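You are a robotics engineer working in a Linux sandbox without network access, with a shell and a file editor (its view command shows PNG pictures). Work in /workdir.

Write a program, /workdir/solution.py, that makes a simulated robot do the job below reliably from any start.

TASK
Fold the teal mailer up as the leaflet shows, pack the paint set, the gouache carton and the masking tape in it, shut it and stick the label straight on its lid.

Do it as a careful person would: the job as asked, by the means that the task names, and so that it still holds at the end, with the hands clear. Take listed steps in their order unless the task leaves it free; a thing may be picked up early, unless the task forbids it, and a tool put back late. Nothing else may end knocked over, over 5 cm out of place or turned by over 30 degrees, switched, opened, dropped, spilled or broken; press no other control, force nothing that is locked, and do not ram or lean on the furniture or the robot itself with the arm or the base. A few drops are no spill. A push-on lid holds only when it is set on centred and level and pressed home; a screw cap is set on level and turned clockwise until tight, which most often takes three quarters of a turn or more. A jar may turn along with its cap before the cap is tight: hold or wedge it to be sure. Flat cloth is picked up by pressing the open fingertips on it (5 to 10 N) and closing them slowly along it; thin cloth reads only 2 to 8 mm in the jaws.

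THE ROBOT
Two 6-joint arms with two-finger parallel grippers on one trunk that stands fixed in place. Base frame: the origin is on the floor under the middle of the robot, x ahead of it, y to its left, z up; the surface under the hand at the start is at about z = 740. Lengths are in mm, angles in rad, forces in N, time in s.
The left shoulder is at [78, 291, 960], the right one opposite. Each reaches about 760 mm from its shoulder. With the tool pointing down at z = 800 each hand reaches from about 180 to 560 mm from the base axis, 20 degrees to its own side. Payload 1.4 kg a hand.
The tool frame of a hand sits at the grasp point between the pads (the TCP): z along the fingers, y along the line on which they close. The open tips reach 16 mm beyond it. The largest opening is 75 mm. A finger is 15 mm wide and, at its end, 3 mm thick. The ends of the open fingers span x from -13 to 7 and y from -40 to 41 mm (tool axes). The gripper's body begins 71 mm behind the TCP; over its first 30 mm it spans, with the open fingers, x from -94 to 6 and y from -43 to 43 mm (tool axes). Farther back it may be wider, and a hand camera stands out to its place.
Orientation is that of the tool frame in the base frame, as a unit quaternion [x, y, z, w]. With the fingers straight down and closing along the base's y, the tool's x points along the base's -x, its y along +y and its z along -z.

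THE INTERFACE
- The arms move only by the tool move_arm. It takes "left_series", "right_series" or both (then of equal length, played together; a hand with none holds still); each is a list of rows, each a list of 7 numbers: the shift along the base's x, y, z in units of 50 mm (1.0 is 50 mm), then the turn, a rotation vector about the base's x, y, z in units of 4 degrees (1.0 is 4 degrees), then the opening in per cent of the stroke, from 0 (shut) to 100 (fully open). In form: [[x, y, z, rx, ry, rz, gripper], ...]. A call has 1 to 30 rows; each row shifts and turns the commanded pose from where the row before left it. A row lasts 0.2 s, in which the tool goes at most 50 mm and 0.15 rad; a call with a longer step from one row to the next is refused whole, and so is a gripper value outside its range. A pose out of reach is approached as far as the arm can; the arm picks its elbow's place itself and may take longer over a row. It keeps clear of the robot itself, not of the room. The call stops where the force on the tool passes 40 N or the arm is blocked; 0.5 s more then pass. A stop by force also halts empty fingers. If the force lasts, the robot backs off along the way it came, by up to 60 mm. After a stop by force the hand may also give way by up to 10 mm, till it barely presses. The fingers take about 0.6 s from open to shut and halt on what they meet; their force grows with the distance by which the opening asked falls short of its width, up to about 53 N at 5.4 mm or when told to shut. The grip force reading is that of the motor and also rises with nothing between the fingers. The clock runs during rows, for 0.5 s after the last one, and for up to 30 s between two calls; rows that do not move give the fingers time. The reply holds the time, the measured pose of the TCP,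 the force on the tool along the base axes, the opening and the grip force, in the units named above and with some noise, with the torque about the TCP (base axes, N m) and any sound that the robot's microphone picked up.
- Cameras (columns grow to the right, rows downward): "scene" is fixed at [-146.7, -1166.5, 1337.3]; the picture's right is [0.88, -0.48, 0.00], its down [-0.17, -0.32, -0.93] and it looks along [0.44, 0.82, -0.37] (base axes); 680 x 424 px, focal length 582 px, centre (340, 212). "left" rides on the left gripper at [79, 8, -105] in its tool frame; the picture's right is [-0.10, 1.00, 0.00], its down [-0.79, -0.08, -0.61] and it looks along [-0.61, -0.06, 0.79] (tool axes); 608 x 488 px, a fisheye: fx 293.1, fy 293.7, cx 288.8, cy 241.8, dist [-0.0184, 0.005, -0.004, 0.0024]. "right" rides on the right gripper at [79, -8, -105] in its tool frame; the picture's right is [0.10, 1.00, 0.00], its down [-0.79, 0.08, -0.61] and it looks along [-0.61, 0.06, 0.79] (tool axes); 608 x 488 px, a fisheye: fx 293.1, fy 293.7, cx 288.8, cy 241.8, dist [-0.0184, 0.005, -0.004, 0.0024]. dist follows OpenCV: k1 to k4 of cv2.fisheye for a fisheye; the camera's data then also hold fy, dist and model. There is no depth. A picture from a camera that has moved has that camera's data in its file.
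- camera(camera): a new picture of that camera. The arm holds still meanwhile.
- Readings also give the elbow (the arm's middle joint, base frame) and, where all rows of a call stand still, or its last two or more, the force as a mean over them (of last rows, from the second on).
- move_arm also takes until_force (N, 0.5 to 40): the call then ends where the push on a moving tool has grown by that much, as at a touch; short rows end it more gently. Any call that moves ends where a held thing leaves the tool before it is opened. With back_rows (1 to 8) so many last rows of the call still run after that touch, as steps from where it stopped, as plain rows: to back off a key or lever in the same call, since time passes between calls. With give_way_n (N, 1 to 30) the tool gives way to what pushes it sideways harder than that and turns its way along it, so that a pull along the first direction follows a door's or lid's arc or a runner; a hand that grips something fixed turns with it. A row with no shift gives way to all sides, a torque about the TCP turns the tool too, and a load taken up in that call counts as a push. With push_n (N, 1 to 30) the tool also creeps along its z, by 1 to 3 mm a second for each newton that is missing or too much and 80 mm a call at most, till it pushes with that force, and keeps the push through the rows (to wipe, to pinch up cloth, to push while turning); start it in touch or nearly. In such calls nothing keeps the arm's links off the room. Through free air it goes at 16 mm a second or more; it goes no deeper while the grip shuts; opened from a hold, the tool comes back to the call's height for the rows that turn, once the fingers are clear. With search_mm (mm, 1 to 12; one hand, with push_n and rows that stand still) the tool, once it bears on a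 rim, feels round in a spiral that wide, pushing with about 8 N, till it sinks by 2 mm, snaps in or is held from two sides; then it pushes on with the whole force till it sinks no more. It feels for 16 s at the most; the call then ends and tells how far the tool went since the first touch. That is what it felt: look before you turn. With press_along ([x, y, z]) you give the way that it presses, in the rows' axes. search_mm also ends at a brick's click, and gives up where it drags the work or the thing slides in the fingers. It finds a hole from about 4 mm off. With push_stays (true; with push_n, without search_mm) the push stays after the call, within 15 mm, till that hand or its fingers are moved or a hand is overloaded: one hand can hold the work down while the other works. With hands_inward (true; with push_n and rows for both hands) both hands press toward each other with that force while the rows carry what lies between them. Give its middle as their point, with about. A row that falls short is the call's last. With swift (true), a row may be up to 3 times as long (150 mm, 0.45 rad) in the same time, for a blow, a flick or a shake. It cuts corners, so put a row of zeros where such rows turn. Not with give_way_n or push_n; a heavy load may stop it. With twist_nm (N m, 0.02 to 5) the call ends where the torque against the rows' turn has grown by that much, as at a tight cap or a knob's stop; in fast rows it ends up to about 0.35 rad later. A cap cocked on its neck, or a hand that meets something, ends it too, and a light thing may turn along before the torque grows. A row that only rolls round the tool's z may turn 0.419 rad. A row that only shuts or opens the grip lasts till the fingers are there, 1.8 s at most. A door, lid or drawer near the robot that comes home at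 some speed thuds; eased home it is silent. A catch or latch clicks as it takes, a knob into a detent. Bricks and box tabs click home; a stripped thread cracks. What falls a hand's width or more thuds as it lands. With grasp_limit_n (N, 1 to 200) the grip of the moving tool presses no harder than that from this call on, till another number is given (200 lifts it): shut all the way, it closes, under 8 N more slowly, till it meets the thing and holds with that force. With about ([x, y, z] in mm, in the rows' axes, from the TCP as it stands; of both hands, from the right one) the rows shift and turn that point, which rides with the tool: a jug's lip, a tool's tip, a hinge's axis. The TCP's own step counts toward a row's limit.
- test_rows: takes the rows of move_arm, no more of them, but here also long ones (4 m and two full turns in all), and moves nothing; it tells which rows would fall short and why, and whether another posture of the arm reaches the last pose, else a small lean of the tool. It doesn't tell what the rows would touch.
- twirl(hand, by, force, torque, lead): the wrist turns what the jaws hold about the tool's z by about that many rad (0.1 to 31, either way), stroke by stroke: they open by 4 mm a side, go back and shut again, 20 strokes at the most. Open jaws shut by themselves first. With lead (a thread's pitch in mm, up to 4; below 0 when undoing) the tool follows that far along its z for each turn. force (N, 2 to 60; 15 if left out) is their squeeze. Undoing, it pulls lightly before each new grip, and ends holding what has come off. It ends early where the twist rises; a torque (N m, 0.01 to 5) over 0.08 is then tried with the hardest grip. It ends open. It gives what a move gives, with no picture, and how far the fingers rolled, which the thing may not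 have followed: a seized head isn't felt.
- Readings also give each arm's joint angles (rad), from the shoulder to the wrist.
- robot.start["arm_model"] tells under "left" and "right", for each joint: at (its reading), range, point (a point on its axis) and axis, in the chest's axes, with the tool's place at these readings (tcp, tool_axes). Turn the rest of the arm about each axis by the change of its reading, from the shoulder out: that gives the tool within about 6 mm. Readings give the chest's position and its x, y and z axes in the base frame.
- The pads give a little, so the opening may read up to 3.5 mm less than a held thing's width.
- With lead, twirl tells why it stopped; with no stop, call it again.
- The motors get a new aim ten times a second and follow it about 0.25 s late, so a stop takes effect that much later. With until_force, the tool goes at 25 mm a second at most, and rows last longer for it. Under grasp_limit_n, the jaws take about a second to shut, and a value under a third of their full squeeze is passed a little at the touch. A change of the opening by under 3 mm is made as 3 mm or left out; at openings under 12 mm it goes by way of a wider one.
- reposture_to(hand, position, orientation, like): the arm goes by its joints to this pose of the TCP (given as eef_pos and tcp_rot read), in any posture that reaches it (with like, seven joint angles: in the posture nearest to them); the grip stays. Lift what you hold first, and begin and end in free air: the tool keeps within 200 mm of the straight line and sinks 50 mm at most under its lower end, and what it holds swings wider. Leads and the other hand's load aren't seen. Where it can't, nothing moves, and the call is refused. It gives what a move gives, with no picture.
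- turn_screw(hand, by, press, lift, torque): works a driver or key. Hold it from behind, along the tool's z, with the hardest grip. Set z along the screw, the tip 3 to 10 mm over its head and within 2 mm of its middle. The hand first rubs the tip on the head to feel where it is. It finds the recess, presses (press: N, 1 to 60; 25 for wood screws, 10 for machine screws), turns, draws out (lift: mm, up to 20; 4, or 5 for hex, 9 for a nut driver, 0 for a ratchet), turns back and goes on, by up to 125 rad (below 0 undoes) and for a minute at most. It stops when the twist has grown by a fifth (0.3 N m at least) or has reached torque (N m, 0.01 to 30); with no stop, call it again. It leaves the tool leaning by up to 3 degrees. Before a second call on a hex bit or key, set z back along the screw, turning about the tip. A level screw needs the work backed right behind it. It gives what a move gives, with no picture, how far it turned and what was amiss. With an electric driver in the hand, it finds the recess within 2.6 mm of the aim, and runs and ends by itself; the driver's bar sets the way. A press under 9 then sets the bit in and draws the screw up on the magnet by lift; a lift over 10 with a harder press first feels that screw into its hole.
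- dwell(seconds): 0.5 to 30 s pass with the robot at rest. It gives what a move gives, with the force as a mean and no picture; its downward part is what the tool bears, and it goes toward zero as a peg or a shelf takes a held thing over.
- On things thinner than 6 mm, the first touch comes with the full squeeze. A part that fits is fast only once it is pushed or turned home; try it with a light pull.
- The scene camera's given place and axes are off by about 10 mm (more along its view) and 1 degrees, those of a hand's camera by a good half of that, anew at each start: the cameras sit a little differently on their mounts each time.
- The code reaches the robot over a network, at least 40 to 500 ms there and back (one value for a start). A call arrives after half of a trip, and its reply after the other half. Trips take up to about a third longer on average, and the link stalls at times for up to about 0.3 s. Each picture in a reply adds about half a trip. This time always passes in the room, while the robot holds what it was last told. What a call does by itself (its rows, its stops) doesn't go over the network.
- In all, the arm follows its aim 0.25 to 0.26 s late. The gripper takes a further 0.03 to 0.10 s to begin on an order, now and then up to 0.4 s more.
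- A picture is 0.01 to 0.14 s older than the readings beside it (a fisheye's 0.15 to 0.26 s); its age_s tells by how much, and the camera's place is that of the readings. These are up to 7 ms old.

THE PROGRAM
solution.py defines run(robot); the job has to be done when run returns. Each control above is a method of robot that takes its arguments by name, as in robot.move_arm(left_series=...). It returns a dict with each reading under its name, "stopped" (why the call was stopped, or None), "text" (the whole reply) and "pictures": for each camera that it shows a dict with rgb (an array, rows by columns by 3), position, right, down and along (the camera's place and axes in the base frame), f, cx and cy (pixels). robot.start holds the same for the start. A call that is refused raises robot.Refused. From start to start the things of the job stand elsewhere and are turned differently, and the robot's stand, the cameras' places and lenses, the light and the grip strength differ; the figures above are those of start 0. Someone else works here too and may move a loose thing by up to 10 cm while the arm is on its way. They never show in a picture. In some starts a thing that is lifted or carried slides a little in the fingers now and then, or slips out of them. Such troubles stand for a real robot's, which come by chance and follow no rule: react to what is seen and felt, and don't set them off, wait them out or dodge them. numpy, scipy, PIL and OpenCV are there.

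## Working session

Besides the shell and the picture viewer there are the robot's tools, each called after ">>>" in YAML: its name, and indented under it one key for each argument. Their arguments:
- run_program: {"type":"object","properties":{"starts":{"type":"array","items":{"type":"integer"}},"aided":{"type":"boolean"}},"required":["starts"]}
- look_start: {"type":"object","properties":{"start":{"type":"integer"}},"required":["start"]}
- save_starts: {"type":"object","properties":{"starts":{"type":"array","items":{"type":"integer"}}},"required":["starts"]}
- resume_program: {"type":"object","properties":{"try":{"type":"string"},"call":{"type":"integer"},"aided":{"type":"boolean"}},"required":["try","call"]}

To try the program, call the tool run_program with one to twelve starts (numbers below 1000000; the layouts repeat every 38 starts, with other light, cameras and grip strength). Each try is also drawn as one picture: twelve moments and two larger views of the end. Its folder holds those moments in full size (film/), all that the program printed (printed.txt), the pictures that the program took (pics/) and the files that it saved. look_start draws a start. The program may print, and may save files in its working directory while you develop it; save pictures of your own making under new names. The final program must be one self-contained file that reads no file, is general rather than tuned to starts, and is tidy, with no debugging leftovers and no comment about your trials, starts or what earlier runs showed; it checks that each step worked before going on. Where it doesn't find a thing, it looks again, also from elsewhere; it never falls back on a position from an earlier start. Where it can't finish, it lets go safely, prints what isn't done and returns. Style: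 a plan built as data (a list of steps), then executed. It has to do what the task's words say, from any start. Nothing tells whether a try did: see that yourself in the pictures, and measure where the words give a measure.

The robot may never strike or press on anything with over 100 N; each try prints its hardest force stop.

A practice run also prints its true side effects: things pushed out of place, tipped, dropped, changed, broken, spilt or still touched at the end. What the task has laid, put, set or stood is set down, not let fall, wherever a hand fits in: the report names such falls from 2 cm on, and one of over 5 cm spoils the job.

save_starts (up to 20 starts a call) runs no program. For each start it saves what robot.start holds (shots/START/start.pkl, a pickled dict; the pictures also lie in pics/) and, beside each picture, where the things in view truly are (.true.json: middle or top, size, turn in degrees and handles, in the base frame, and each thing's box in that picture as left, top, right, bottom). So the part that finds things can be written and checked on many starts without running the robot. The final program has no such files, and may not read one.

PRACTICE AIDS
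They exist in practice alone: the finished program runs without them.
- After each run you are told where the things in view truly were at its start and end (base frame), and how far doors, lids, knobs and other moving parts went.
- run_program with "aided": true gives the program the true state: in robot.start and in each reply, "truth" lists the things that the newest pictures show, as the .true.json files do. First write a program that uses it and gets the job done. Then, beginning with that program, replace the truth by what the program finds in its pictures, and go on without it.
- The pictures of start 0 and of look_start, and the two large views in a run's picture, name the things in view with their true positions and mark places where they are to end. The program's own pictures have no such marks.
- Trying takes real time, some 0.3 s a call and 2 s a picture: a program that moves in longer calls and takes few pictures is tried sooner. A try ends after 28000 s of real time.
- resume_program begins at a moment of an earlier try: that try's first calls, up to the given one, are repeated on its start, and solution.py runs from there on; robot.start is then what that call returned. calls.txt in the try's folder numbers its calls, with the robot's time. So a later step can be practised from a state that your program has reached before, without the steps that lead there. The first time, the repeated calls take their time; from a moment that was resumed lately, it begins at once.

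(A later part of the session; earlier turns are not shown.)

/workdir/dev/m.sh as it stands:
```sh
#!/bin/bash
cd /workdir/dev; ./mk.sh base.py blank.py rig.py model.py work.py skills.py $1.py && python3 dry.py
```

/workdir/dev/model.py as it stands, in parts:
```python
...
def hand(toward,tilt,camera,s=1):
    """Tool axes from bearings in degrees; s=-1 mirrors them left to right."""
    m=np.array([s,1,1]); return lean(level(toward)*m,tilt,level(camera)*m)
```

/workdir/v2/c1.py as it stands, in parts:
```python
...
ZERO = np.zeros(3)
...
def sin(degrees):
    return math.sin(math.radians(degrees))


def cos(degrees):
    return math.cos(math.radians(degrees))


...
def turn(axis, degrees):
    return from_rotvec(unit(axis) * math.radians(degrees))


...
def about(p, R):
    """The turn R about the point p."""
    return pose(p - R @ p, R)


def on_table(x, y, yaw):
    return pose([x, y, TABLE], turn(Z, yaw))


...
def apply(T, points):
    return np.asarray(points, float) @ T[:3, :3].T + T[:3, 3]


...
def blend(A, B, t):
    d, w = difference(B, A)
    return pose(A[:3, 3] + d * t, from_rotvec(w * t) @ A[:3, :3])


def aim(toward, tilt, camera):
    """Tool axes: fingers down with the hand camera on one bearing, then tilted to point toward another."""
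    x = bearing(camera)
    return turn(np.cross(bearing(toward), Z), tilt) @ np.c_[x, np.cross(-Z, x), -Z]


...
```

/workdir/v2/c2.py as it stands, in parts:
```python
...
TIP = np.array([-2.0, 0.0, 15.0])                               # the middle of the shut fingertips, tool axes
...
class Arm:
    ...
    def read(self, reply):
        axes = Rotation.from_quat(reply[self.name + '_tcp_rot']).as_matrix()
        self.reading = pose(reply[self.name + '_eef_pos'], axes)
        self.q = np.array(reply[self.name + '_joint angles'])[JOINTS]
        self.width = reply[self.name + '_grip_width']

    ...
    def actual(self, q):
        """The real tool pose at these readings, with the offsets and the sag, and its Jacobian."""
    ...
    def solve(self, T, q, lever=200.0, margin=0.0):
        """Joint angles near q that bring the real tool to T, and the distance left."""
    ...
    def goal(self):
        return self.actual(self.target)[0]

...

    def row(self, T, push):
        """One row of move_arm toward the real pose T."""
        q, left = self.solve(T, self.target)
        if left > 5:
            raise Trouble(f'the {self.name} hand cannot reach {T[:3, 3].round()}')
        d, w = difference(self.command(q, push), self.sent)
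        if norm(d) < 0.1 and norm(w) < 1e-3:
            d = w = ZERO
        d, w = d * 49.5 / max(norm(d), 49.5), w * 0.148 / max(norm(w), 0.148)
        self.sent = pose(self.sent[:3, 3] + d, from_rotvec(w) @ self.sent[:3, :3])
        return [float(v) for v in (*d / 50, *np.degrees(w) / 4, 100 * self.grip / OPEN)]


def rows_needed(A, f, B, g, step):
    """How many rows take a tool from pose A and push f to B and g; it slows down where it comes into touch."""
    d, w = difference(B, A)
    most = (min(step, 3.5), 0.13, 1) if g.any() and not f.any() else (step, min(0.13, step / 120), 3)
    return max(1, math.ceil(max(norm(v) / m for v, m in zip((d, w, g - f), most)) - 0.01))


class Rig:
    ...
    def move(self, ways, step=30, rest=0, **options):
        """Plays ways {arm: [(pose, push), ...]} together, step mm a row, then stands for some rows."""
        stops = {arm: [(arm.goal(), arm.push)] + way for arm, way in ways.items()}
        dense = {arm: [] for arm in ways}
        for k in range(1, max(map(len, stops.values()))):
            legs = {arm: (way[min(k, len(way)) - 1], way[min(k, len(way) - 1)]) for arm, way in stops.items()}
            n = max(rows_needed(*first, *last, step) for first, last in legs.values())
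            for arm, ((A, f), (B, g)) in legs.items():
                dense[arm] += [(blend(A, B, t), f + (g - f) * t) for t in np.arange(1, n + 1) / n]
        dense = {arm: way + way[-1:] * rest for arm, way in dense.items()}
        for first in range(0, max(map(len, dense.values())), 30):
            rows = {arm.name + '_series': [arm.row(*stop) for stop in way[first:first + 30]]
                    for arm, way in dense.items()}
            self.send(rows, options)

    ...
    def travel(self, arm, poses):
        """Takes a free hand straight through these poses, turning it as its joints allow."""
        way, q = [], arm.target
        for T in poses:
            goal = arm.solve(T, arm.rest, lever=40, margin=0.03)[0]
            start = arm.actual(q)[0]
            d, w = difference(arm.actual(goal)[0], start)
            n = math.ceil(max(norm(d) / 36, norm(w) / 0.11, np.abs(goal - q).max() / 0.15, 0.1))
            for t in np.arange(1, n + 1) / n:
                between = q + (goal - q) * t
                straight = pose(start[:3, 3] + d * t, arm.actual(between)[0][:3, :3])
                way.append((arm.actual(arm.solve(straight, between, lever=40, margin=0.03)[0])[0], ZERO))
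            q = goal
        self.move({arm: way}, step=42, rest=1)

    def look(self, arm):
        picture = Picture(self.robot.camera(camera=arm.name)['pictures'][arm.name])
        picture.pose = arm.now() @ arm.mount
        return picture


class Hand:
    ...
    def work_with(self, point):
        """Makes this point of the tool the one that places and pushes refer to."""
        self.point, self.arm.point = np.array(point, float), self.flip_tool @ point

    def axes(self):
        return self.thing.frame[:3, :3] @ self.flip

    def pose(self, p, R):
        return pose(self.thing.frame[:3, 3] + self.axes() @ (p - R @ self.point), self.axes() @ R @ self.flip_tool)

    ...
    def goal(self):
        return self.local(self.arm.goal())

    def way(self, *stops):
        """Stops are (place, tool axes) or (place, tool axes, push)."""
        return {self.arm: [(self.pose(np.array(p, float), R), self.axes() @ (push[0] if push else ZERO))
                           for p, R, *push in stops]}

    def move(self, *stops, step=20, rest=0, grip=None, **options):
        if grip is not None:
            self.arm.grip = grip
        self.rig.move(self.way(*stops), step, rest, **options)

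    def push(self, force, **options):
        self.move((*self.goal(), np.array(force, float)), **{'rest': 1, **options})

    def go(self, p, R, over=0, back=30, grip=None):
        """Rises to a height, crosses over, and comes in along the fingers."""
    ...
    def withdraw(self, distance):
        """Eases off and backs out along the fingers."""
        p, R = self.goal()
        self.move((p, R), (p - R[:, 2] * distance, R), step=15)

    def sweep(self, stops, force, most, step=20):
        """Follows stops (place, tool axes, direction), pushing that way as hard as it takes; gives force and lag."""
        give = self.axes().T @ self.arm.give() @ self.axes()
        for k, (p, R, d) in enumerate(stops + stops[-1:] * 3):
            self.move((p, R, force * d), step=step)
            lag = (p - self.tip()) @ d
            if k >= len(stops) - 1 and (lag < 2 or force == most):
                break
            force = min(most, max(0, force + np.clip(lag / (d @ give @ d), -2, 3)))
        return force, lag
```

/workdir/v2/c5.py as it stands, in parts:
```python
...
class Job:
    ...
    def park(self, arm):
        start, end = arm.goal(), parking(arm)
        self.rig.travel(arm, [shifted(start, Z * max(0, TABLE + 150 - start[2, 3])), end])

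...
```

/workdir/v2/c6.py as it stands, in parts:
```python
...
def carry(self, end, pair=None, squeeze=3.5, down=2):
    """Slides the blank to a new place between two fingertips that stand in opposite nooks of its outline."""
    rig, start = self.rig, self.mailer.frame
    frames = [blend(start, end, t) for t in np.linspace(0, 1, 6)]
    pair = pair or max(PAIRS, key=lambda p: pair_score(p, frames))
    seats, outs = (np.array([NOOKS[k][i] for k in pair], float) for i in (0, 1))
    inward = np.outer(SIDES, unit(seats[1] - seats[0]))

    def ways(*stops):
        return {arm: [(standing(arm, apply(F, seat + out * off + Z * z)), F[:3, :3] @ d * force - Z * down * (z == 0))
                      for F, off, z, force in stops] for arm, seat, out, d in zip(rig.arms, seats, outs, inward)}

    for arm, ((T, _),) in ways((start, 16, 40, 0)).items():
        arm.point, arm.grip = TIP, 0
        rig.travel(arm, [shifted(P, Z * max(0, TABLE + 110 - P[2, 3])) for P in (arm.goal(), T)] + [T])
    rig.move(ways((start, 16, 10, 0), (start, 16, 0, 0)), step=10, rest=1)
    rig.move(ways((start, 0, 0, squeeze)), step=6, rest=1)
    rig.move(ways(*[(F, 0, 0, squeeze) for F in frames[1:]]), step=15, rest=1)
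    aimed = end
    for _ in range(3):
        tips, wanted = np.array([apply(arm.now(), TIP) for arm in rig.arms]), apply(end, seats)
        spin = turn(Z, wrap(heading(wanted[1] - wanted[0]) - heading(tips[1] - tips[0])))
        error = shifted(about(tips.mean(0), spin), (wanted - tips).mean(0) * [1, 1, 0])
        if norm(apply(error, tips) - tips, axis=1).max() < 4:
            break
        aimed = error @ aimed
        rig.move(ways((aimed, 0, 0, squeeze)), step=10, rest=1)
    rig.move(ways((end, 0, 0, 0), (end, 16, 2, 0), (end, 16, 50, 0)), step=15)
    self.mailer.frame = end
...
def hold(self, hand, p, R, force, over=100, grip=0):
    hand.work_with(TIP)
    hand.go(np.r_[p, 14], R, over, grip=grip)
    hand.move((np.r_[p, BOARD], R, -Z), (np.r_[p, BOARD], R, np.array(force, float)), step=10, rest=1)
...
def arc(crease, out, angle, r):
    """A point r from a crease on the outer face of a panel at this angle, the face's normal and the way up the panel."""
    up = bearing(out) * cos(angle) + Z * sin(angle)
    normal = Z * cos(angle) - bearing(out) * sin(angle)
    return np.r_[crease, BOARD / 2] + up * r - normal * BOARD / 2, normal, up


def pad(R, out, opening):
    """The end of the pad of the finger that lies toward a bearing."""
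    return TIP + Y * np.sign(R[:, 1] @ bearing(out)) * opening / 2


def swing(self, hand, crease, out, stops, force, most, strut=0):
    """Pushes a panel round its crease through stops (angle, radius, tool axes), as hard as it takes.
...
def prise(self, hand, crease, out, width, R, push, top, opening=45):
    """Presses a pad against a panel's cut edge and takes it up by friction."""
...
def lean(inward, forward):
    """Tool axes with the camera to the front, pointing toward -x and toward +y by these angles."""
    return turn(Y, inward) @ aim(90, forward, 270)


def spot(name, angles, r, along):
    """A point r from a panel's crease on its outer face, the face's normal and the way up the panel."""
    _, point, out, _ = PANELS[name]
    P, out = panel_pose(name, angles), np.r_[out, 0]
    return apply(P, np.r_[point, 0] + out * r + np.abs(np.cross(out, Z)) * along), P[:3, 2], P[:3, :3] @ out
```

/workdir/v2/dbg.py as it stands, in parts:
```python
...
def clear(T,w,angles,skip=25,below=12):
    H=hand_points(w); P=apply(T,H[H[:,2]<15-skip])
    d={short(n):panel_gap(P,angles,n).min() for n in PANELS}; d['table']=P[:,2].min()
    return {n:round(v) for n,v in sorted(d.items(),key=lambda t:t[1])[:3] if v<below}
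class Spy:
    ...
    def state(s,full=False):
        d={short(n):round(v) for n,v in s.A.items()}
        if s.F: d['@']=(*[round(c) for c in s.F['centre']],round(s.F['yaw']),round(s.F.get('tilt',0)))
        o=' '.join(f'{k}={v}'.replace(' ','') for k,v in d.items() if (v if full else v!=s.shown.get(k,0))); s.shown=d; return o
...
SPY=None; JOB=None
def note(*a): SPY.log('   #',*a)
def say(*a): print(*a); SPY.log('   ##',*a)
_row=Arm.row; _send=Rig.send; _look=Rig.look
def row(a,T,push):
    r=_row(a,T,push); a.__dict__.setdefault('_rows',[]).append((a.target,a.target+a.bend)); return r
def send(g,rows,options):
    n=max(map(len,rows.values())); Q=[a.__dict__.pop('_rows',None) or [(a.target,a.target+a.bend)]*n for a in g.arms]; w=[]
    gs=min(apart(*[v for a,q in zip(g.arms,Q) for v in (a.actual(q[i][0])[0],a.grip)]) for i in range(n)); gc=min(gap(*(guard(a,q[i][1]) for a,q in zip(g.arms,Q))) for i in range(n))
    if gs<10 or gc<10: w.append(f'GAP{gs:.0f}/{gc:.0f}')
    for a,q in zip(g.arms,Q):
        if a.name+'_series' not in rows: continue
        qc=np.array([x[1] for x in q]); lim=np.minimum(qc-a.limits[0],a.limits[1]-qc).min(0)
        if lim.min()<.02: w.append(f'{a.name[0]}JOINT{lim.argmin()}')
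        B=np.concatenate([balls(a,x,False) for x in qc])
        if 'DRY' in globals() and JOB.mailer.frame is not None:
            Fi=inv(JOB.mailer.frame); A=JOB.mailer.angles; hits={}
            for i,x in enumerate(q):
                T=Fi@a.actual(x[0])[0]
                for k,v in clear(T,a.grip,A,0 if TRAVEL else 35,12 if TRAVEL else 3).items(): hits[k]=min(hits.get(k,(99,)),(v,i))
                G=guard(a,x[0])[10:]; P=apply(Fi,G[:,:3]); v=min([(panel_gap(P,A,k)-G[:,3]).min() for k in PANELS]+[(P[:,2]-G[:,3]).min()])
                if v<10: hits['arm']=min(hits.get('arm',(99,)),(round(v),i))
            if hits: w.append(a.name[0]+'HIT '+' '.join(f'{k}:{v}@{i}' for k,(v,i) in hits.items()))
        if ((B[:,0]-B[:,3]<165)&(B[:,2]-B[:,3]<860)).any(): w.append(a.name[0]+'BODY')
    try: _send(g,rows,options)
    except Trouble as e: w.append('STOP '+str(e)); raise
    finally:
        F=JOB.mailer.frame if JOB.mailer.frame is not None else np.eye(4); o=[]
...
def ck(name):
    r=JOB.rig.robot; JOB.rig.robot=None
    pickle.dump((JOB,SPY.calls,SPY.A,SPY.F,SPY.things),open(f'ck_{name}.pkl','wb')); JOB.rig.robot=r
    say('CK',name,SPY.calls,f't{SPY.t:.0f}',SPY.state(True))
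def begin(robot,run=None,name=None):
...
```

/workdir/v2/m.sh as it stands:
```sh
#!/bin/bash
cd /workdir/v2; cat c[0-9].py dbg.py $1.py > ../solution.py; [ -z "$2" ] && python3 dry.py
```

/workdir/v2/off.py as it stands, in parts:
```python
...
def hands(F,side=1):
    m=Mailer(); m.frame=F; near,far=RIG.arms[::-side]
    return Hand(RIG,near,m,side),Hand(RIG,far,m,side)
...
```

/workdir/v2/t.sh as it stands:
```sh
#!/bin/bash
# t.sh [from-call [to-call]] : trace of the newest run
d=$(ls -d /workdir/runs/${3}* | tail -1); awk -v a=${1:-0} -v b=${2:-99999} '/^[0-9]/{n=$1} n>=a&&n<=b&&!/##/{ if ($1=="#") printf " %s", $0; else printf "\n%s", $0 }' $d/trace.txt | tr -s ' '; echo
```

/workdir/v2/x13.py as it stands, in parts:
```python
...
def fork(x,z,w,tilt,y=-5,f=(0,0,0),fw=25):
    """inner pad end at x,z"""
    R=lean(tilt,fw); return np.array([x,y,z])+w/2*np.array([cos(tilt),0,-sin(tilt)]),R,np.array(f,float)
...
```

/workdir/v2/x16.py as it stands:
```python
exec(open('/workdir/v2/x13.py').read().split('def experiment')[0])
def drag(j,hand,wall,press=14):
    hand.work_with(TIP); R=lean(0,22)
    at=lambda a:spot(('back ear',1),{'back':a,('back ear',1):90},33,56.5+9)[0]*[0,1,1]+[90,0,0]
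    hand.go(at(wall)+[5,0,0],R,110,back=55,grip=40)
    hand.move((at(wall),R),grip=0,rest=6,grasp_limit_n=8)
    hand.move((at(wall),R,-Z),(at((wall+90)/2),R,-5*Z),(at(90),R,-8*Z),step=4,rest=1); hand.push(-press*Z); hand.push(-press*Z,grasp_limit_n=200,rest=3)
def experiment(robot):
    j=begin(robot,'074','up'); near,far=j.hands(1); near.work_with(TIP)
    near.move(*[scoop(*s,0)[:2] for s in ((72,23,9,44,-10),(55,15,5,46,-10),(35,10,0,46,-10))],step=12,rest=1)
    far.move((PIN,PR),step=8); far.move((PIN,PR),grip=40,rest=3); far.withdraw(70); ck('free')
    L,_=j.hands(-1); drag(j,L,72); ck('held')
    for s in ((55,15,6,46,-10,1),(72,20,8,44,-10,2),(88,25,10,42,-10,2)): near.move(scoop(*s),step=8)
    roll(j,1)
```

```bash
cd /workdir/v2; ./t.sh
```

```text
217 R 120,36,34 e2,1,2 w0 | 
218 R 58,57,41 e3,10,9 f-0,3,-0 w0 | BEr=172 # FEl=80 BEl=89 FEr=82 fr=79 ba=86 Or=7 li=-18 BEr=172 Tr=31 Ir=-1 fl=-1 @=(394,29,741,-88,0)
219 R 141,11,74 e1,1,4 w0 | FEr=74 BEr=91
220 R 191,-11,20 e1,-1,2 w0 | 
221 R 182,-11,34 e-0,-1,2 f-0,-0,1 w0 !Ir | Or=10 Tr=33 Ir=1
222 R 166,-11,58 e0,-1,3 f-1,-0,1 w0 | Or=20 Tr=42 Ir=3 @=(394,29,742,-88,0)
223 R 147,-10,76 e1,0,2 f-1,-0,0 w0 | Or=28 Tr=55 Ir=6
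224 R 123,-8,89 e1,2,3 f-1,-0,-0 w0 | Or=30 Tr=71 Ir=10 @=(394,29,741,-88,0)
225 R 97,-12,92 e0,-2,1 f-2,-0,-1 w0 | FEr=75 Or=45 Tr=75
226 R 71,-13,85 e2,-3,-2 f-1,-0,-1 w0 | FEr=79 Or=60 Tr=80
```

```bash
cd /workdir/v2; cat > x17.py <<'E'
exec(open('/workdir/v2/x16.py').read().split('def experiment(robot):\n    j=begin(robot,\'074\'')[0])
def experiment(robot):
    j=begin(robot,'078','up'); near,far=j.hands(1); near.work_with(TIP)
    for x,z,w,t,f in ((76,78,20,30,(-1,0,-1)),(78,70,45,25,(-1,0,-1.5)),(76,66,62,28,(-1,0,-1.5)),(58,66,53,30,(-3,0,-2)),(52,58,48,24,(-3,0,-3)),(53,45,43,14,(-3,0,-5)),(57,35,38,6,(-3,0,-7)),(65,28,30,2,(-3,0,-7)),(75,26,20,0,(-2,0,-5)),(85,26,10,0,(-1,0,-2))):
        near.move(fork(x,z,w,t,-5,f,32),step=6,grip=w,rest=1)
    near.move(fork(85,26,10,0,-5,fw=32),grip=0,rest=3); j.rig.look(near.arm); j.rig.look(far.arm); ck('shut')
    near.move(fork(85,26,10,0,-5,fw=32),grip=50,rest=3); ck('open')
E
./m.sh x17; grep 'GAP\|JOI\|BODY\|HIT' /tmp/dry/trace.txt
```

```text
CK shut 239 t16 @=(394,29,741,-88,0)
CK open 240 t18 @=(394,29,741,-88,0)
END 240 t18 @=(394,29,741,-88,0) [234, 235, 236, 237]
234 R 80,-5,27 e0,0,0 f-3,-0,-7 w30 !FEr |  rHIT FEr:1@1
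235 R 85,-5,26 e0,-0,0 f-2,-0,-5 w20 !FEr |  rHIT FEr:1@0
236 R 90,-5,26 e0,0,0 f-1,-0,-2 w10 !FEr |  rHIT FEr:1@1
237 R 90,-5,26 e0,0,0 w0 !FEr |  rHIT FEr:1@0
```

>>> resume_program:
  try: "078_start11"
  call: 226
  aided: true

```text
start 11: the program ran to its end; ended at 517 s after 14 calls; force stops 0; side effects: pc mailer is still touched; pc mailer left back ear is still touched; pc mailer left side is still touched; pc mailer left dust is still touched; picture: runs/079_start11/film.png
truly, at the start (base frame, mm): teal mailer middle [424.0, 25.0, 741.0], turned -67.0 degrees; paint set middle [518.0, 330.0, 750.0], turned 20.0 degrees; teal mailer inside top [428.0, 27.0, 743.0], turned -67.0 degrees; gouache carton middle [405.0, 340.0, 751.0], turned 161.0 degrees; masking tape middle [441.0, 507.0, 749.0], turned 161.0 degrees; label middle [473.0, -305.0, 815.0], turned -85.0 degrees; teal mailer left inner wall middle [353.0, 193.0, 741.0], turned to 0.0 degrees (shut 90.0, open 0.0); sienna watercolour pan middle [393.0, -558.0, 752.0], turned -91.0 degrees; teal mailer left wall top middle [365.0, 165.0, 741.0], turned to 0.0 degrees (shut 90.0, open 0.0); teal mailer left outer wall middle [377.0, 136.0, 741.0], turned to -0.0 degrees (shut 90.0, open 0.0); lime watercolour pan middle [457.0, -557.0, 752.0], turned -84.0 degrees; rose watercolour pan middle [393.0, -603.0, 752.0], turned -90.0 degrees; teal mailer left front ear middle [303.0, 98.0, 741.0], turned to -0.0 degrees (shut 90.0, open 0.0); label feeder middle [523.0, -301.0, 777.0], turned -85.0 degrees; teal mailer left back ear middle [455.0, 163.0, 741.0], turned to 0.0 degrees (shut 90.0, open 0.0); grey watercolour pan middle [457.0, -605.0, 752.0], turned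 -93.0 degrees
truly, at the end (base frame, mm): teal mailer middle [397.0, 27.0, 742.0], turned -86.0 degrees; paint set middle [518.0, 330.0, 750.0], turned 20.0 degrees; teal mailer inside top [401.0, 27.0, 743.0], turned -86.0 degrees; gouache carton middle [405.0, 340.0, 751.0], turned 161.0 degrees; masking tape middle [441.0, 507.0, 749.0], turned 161.0 degrees; label middle [473.0, -305.0, 815.0], turned -85.0 degrees; teal mailer left back ear middle [424.0, 119.0, 769.0], turned to 89.1 degrees (shut 90.0, open 0.0); teal mailer right front ear middle [362.0, -69.0, 774.0], turned to 82.0 degrees (shut 90.0, open 0.0); teal mailer left outer wall middle [388.0, 148.0, 742.0], turned to 0.3 degrees (shut 90.0, open 0.0); teal mailer right back ear middle [437.0, -60.0, 769.0], turned to 90.7 degrees (shut 90.0, open 0.0); teal mailer left front ear middle [348.0, 118.0, 774.0], turned to 79.6 degrees (shut 90.0, open 0.0); teal mailer right outer wall middle [405.0, -94.0, 745.0], turned to 6.6 degrees (shut 90.0, open 0.0); teal mailer left wall top middle [386.0, 178.0, 742.0], turned to 0.1 degrees (shut 90.0, open 0.0); teal mailer right inner wall middle [407.0, -115.0, 781.0], turned to 0.8 degrees (shut 90.0, open 0.0); teal mailer right wall top middle [407.0, -120.0, 751.0], turned to 91.6 degrees (shut 90.0, open 0.0); teal mailer front wall middle [332.0, 22.0, 767.0], turned to 71.1 degrees (shut 90.0, open 0.0)
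truly, parts that move: teal mailer left inner wall turns from 90 (shut) to 0 (open) degrees: 0 at the start, 0 to 0 on the way, 0 at the end; teal mailer left wall top turns from 90 (shut) to 0 (open) degrees: 0 at the start, 0 to 0.1 on the way, 0.1 at the end; teal mailer left outer wall turns from 90 (shut) to 0 (open) degrees: -0 at the start, -0 to 1.1 on the way, 0.3 at the end; teal mailer left front ear turns from 90 (shut) to 0 (open) degrees: -0 at the start, -0 to 79.6 on the way, 79.6 at the end; teal mailer left back ear turns from 90 (shut) to 0 (open) degrees: 0 at the start, 0 to 89.6 on the way, 89.1 at the end; teal mailer right inner wall turns from 90 (shut) to 0 (open) degrees: -0.9 at the start, -0.9 to 14.4 on the way, 0.8 at the end; teal mailer right wall top turns from 90 (shut) to 0 (open) degrees: 31.1 at the start, 31.1 to 157.5 on the way, 91.6 at the end; teal mailer right outer wall turns from 90 (shut) to 0 (open) degrees: 6.6 at the start, -4.6 to 60.5 on the way, 6.6 at the end
CK shut 239 t515 Ol=1 FEl=80 BEl=90 FEr=97 fr=71 ba=86 Or=-5 li=-18 BEr=98 Tr=152 Ir=14 fl=-1 @=(394,29,743,-88,1)
CK open 240 t517 FEl=80 BEl=89 FEr=82 fr=71 ba=86 Or=7 li=-18 BEr=91 Tr=92 Ir=1 fl=-1 @=(397,27,742,-86,0)
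END 240 t517 FEl=80 BEl=89 FEr=82 fr=71 ba=86 Or=7 li=-18 BEr=91 Tr=92 Ir=1 fl=-1 @=(397,27,742,-86,0) []
```

```bash
cd /workdir/v2; ./t.sh
```

```text
227 R 81,-9,77 e-4,-4,4 f-1,-0,-1 w20 | Or=36 Tr=103
228 R 94,-4,64 e-4,1,4 f-1,-0,-1 w45 | Or=18 Tr=114 Ir=9
229 R 104,-3,54 e1,2,3 f-1,-0,-1 w62 | Or=4 Ir=7
230 R 83,-4,56 e2,1,3 f-3,-0,-2 w53 | FEr=102 Or=19 BEr=109 Tr=135
231 R 79,-4,49 e5,1,0 f-3,-0,-3 w48 | FEr=107 Or=18 BEr=117 Tr=141
232 R 75,-6,38 e1,-1,-1 f-3,-0,-5 w43 | fr=75 Or=14 BEr=116 Tr=149
233 R 75,-7,29 e-1,-2,-4 f-3,-0,-7 w38 | FEr=109 Or=10 Tr=156
234 R 76,-8,24 e-4,-3,-3 f-3,-0,-7 w30 | FEr=112 Or=9 BEr=118 Tr=158 Ir=9
235 R 78,-8,24 e-7,-3,-2 f-2,-0,-5 w20 | FEr=108 fr=74 Or=7 BEr=114 Tr=157 Ir=10
236 R 81,-7,25 e-9,-2,-1 f-1,-0,-2 w10 !FEr | FEr=102 fr=72 Or=0 BEr=103
237 R 83,-6,30 e-7,-1,4 w4 !FEr | Ol=1 BEl=90 FEr=97 fr=71 Or=-5 BEr=99 Tr=153 Ir=14 @=(394,29,743,-88,1)
240 R 79,5,38 e-11,10,12 w50 | Ol=0 BEl=89 FEr=82 Or=7 BEr=91 Tr=92 Ir=1 @=(397,27,742,-86,0)
```

```bash
cd /workdir/v2; python3 - <<'E'
s=open('c2.py').read()
# stops carry the opening as well
s=s.replace('''    def row(self, T, push):
        """One row of move_arm toward the real pose T."""
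        q, left = self.solve(T, self.target)''','''    def row(self, T, push, grip):
        """One row of move_arm toward the real pose T."""
        (q, left), self.grip = self.solve(T, self.target), grip''')
s=s.replace('''        """Plays ways {arm: [(pose, push), ...]} together, step mm a row, then stands for some rows."""
        stops = {arm: [(arm.goal(), arm.push)] + way for arm, way in ways.items()}''','''        """Plays ways {arm: [(pose, push, opening), ...]} together, step mm a row, then stands for some rows."""
        stops = {arm: [(arm.goal(), arm.push, arm.grip)] + way for arm, way in ways.items()}''')
s=s.replace('''            n = max(rows_needed(*first, *last, step) for first, last in legs.values())
            for arm, ((A, f), (B, g)) in legs.items():
                dense[arm] += [(blend(A, B, t), f + (g - f) * t) for t in np.arange(1, n + 1) / n]''','''            n = max(rows_needed(*first[:2], *last[:2], step) for first, last in legs.values())
            for arm, ((A, f, u), (B, g, v)) in legs.items():
                dense[arm] += [(blend(A, B, t), f + (g - f) * t, u + (v - u) * t) for t in np.arange(1, n + 1) / n]''')
s=s.replace("margin=0.03)[0])[0], ZERO))","margin=0.03)[0])[0], ZERO, arm.grip))")
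s=s.replace('''        """Stops are (place, tool axes) or (place, tool axes, push)."""
        return {self.arm: [(self.pose(np.array(p, float), R), self.axes() @ (push[0] if push else ZERO))
                           for p, R, *push in stops]}''','''        """Stops are (place, tool axes), followed by a push and an opening where these are wanted."""
        def stop(p, R, push=ZERO, grip=self.arm.grip):
            return self.pose(np.array(p, float), R), self.axes() @ push, grip

        return {self.arm: [stop(*s) for s in stops]}''')
s=s[:s.index('    def sweep(')]
open('c2.py','w').write(s)
s=open('c5.py').read(); open('c5.py','w').write(s)
s=open('c6.py').read()
s=s.replace("F[:3, :3] @ d * force - Z * down * (z == 0))","F[:3, :3] @ d * force - Z * down * (z == 0), 0)").replace("for arm, ((T, _),) in","for arm, ((T, _, _),) in")
open('c6.py','w').write(s)
s=open('dbg.py').read()
s=s.replace("def row(a,T,push):\n    r=_row(a,T,push); a.__dict__.setdefault('_rows',[]).append((a.target,a.target+a.bend))","def row(a,T,push,grip):\n    r=_row(a,T,push,grip); a.__dict__.setdefault('_rows',[]).append((a.target,a.target+a.bend,grip))")
s=s.replace("[(a.target,a.target+a.bend)]*n","[(a.target,a.target+a.bend,a.grip)]*n").replace("(a.actual(q[i][0])[0],a.grip)","(a.actual(q[i][0])[0],q[i][2])").replace("clear(T,a.grip,A,0 if","clear(T,x[2],A,0 if")
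open('dbg.py','w').write(s)
E
cat > y1.py <<'E'
def front(j,peak=163):
    h,L=j.hands(1); c=(-26,-56.5)
    j.hold(L,[-26,18],aim(270,50,180),[0,-5,-25]); 
    say(j.prise(h,c,270,54.5,aim(90,9,180),14,28)); ck('pried')
    R=lambda a:aim(90,np.interp(a,[90,150],[28,45]),180)
    h.work_with(pad(R(0),270,20)); h.go(np.array([-26,-121,12.]),R(0),30,back=0,grip=20)
    h.move(([-26,-121,2],R(0),-3*Z),([-26,-107,2],R(0),5*Y-2*Z),step=4,rest=1)
    say(j.swing(h,c,270,[(a,r,R(a)) for a,r in ((15,49),(30,47),(45,44),(65,42),(85,42),(105,42),(122,42),(136,42),(146,43),(155,44),(peak,45))],3,24)); ck('f')
    h.move(*[(arc(c,270,a,44)[0],R(a)) for a in (150,120,95,75)],([-26,-100,80],R(70)),step=12,rest=1)
    L.withdraw(60); j.park(L.arm); j.mailer.angles={'front':87,('front ear',1):-38,('front ear',-1):-38}; ck('front')
def back(j):
    h,L=j.hands(1); c=(0,56.5)
    j.hold(h,[0,-25],aim(90,14,180),[0,2,-20]); ck('held')
    say(j.prise(L,(0,111.7),90,156,aim(270,10,180),5,30)); ck('pried2')
    R=aim(270,35,180); L.work_with(pad(R,90,40)); L.go(np.array([0,280,10.]),R,60,grip=40)
    L.move(([0,280,3],R),([0,255,3],R),step=5)
    L.move(*[(arc(c,90,a,r)[0],R,arc(c,90,a,r)[1]) for a,r in ((5,195),(15,190),(30,188),(45,186),(60,186),(75,186),(88,186))],step=25,rest=1)
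    L.move(*[(arc(c,90,a,r)[0],R) for a,r in ((65,190),(45,195),(42,250))],step=25,rest=1)
    ck('let')
    L.work_with(TIP); R=lambda a:aim(270,np.interp(a,[55,120],[72,40]),180)
    L.move(([0,290,70],R(50)),grip=0); L.move(([0,140,28],R(50)),(arc(c,90,45,46)[0],R(50)),step=15)
    f=j.swing(L,c,90,[(a,47,R(a)) for a in (60,75,90,105,115,125,133,140)],3,14); ck('147')
    L.move(*[(arc(c,90,a,44)[0],R(a)) for a in (140,120,90,65)],([0,150,50],R(55)),([0,260,70],R(55)),step=12,rest=1)
    j.mailer.angles.update(back=74,lid=-12); h.withdraw(110); j.park(h.arm); ck('back')
PIN=np.array([-35,-56.5,32.]); PR=aim(0,25,180)
def slide(j,hand,end):
    m=j.mailer; hand.work_with(TIP); p,R=PIN,PR
    hand.go(p,R,260,back=45,grip=36); hand.move((p,R),grip=0,rest=4); m.angles['front']=90
    start=m.frame; stops=[]
    for t in np.linspace(0,1,5)[1:]:
        m.frame=blend(start,end,t); stops+=hand.way((p,R,-Z))[hand.arm]
    j.rig.move({hand.arm:stops},step=12,rest=2); hand.push(-15*Z)
def ear(j,near,side,wall,top=172):
    A=j.mailer.angles; name=wall+' ear'; y=1 if wall=='back' else -1; b0=A.get((name,side),0)
    near.work_with(TIP)
    def at(b,f=0):
        p,n,up=spot((name,1),{**A,(name,1):b},36,y*84)
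        R=lean(np.interp(b,[30,160],[45,25]),np.interp(b,[60,140],[30,42])) if y>0 else lean(25,np.interp(b,[40,130],[18,0]))
        return p-n*np.interp(b,[b0,b0+60],[14,6]),R,n*f
    p,R,_=at(b0-20); near.go(p+[30,0,0],R,100,back=0,grip=0)
    near.move((p,R),*[at(b,np.interp(b,[0,170],[1,3])) for b in np.linspace(b0,top,8)],step=10,rest=2); note(SPY.state(True))
    p,R,_=at(135); near.move(at(top),at(135),(p+[10,0,45],R),step=12,rest=1); A[name,side]=88
def drag(j,hand,side):
    hand.work_with(TIP); A=j.mailer.angles; wall=A['back']
    def at(a,f=0): return spot(('back ear',1),{'back':a,('back ear',1):90},31,56.5+15)[0]*[0,1,1]+[90,0,0],lean(0,np.interp(a,[60,90],[15,33])),-f*Z
    p,R,_=at(wall); hand.go(p+[7,0,0],R,110,back=50,grip=46)
    hand.move((p,R),grip=0,rest=7,grasp_limit_n=8)
    hand.move(at(wall,1),at((wall+90)/2,4),at(92,7),step=4,rest=1); hand.push(-7*Z,grasp_limit_n=200,rest=3); hand.push(-14*Z); A['back']=90
def stand(j,near):
    R=lean(0,20); near.work_with(TIP)
    near.go(np.array([45,-105,45.]),R,110,back=0,grip=0)
    near.move(([45,-85,42],R),([45,-62,42],R,3*Y),step=6,rest=2); near.move(([45,-62,42],R),([45,-80,42],R),([45,-100,80],R),step=8)
def chain(a,b,c,r,y=-10,name='inner'):
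    return spot((name,1),{('outer',1):a,('top',1):b,('inner',1):c},r,y)
def fork(x,z,w,tilt,f=(0,0,0),y=-5,fw=28):
    R=lean(tilt,fw); return np.array([x,y,z])+w/2*np.array([cos(tilt),0,-sin(tilt)]),R,np.array(f,float),w
def scoop(a,b,c,tilt,force,d=20,y=-5):
    e,n,up=chain(a,b,c,53,y); s=max(a+b+c,99-tilt)
    back=np.array([cos(s),0,sin(s)]); return e-d*back-3*np.cross(back,Y),lean(tilt,25),n*force
def under(j,side):
    near,far=j.hands(side); p,R=far.goal(); T=about(np.array([-93,0,0.]),turn(Y,-6))
    far.move((apply(T,p),T[:3,:3]@R,-6*Z),step=8,rest=2); Rn=lean(38,25)
    near.go(np.array([222,-5,14.]),Rn,110,back=20,grip=0)
    near.move(([222,-5,8],Rn),([192,-5,8],Rn,-X),step=5,rest=2)
    j.rig.move({**far.way((p,R,-14*Z)),**near.way(scoop(10,6,4,40,.7))},step=6,rest=2); ck('under')
    for s in ((22,11,6,44,1.2),(38,15,8,46,1.5),(55,18,8,46,1.5),(72,20,8,44,2),(88,22,9,42,2)): near.move(scoop(*s),step=8)
    ck('up')
def roll(j,side):
    near,far=j.hands(side)
    for s in ((70,80,45,36,(-2,0,-1)),(58,68,53,32,(-2.5,0,-2)),(52,58,48,24,(-3,0,-3)),(53,45,43,14,(-3,0,-4)),(57,35,38,6,(-3,0,-4)),(65,28,30,2,(-3,0,-4)),(75,26,20,0,(-2,0,-3)),(85,26,10,0,(-1,0,-1))):
        near.move(fork(*s),step=5,rest=1)
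    near.move(fork(85,26,10,0)[:2],grip=0,rest=3); ck('shut')
E
cat > x18.py <<'E'
exec(open('/workdir/v2/y1.py').read())
def experiment(robot):
    j=begin(robot,'058','w'); front(j); back(j); h,L=j.hands(1)
    slide(j,L,on_table(390,30,-90)); ck('slid')
    ear(j,h,1,'front'); ck('e1'); j.mailer.angles['back']=68; ear(j,h,1,'back',150); j.mailer.angles['back']=58; ck('e2'); drag(j,h,1); ck('drag')
    L.move((PIN,PR),step=8); L.move((PIN,PR),grip=36,rest=3); L.withdraw(70); L,h=j.hands(-1); j.mailer.angles['front']=82
    ear(j,L,-1,'front'); ck('e3'); ear(j,L,-1,'back'); ck('e4'); stand(j,L); ck('stood')
    under(j,-1); roll(j,-1)
E
./m.sh x18 | tail -1; grep 'GAP\|JOI\|BODY\|HIT' /tmp/dry/trace.txt
```

```text
END 194 t237 @=(381,-31,742,3,0) [118, 144, 152, 153, 156, 161, 167, 168, 169, 170, 171, 172, 173, 174, 176, 180, 194]
118 R 0,-25,3 e0,0,0 f0,2,-20 w0 !fr |  rHIT fr:1@3
144 R -0,-52,110 e0,0,0 w0 |  rHIT fr:1@0
152 R 126,-95,29 e0,0,0 w0 |  rHIT FEr:0@13 rBODY
153 R 55,-44,29 e0,0,-0 f-0,-3,-0 w0 !fr |  rBODY
156 R 62,44,36 e0,0,0 f-1,2,-1 w0 |  rHIT BEr:1@2
161 R 90,25,15 e0,0,0 f0,0,-7 w0 !BEr |  rHIT BEr:2@10
167 L -126,-99,23 e0,0,0 w0 |  lHIT FEl:0@18 lBODY
168 L -55,-48,30 e0,0,-0 f0,-3,-0 w0 |  lHIT Wl:0@18 li:0@20 arm:4@20 lBODY
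169 L -80,-30,78 e0,0,0 w0 |  lHIT arm:4@1 Wl:0@3 li:0@2
170 L -148,83,29 e0,0,0 w0 |  lHIT Wl:6@0
171 L -55,44,29 e-0,-0,-0 f0,3,-0 w0 !Wl |  lHIT Wl:1@20
172 L -80,26,74 e0,0,0 w0 |  lHIT Wl:1@0
173 L -45,-105,45 e0,0,0 w0 |  lBODY
174 L -45,-62,42 e0,0,0 f0,3,0 w0 |  lBODY
176 R 92,25,16 e0,0,0 f0,0,-6 w0 !BEr,Wr,li |  rHIT Wr:2@0 li:2@0
180 L -197,-5,11 e0,0,0 f0,0,1 w0 R 90,25,15 e0,0,0 f0,0,-14 w0 !BEr,li,Wr |  rHIT Wr:2@0 li:2@1
194 L -90,-5,26 e0,0,0 w0 !FEl |  lHIT FEl:2@0
```

```bash
cd /workdir; ls; ls v2; wc -l v2/*.py; cat v2/m.sh v2/t.sh v2/f.sh
```

```text
__pycache__
dev
pics
runs
shots
solution.py
start0
v2
c1.py
c2.py
c3.py
c4.py
c5.py
c6.py
dbg.py
dry.py
drypatch.py
f.sh
lib.py
m.sh
off.py
p.py
t.sh
x1.py
x10.py
x11.py
x12.py
x13.py
x14.py
x15.py
x16.py
x17.py
x18.py
x2.py
x3.py
x4.py
x5.py
x6.py
x7.py
x8.py
x9.py
y1.py
  142 v2/c1.py
  243 v2/c2.py
  180 v2/c3.py
   62 v2/c4.py
   55 v2/c5.py
  131 v2/c6.py
  139 v2/dbg.py
   22 v2/dry.py
    4 v2/drypatch.py
   14 v2/lib.py
   59 v2/off.py
    7 v2/p.py
    8 v2/x1.py
   19 v2/x10.py
   25 v2/x11.py
   27 v2/x12.py
   28 v2/x13.py
    5 v2/x14.py
    8 v2/x15.py
   14 v2/x16.py
    7 v2/x17.py
    8 v2/x18.py
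   11 v2/x2.py
   20 v2/x3.py
   23 v2/x4.py
   15 v2/x5.py
   10 v2/x6.py
    7 v2/x7.py
   20 v2/x8.py
   25 v2/x9.py
   72 v2/y1.py
 1410 total
#!/bin/bash
cd /workdir/v2; cat c[0-9].py dbg.py $1.py > ../solution.py; [ -z "$2" ] && python3 dry.py
#!/bin/bash
# t.sh [from-call [to-call]] : trace of the newest run
d=$(ls -d /workdir/runs/${3}* | tail -1); awk -v a=${1:-0} -v b=${2:-99999} '/^[0-9]/{n=$1} n>=a&&n<=b&&!/##/{ if ($1=="#") printf " %s", $0; else printf "\n%s", $0 }' $d/trace.txt | tr -s ' '; echo
#!/bin/bash
# the end views of the newest run -> /tmp/m.png
d=$(ls -d /workdir/runs/${1}* | tail -1); python3 -c "
import cv2
im=cv2.imread('$d/film.png'); cv2.imwrite('/tmp/m.png',im[600:])"
```

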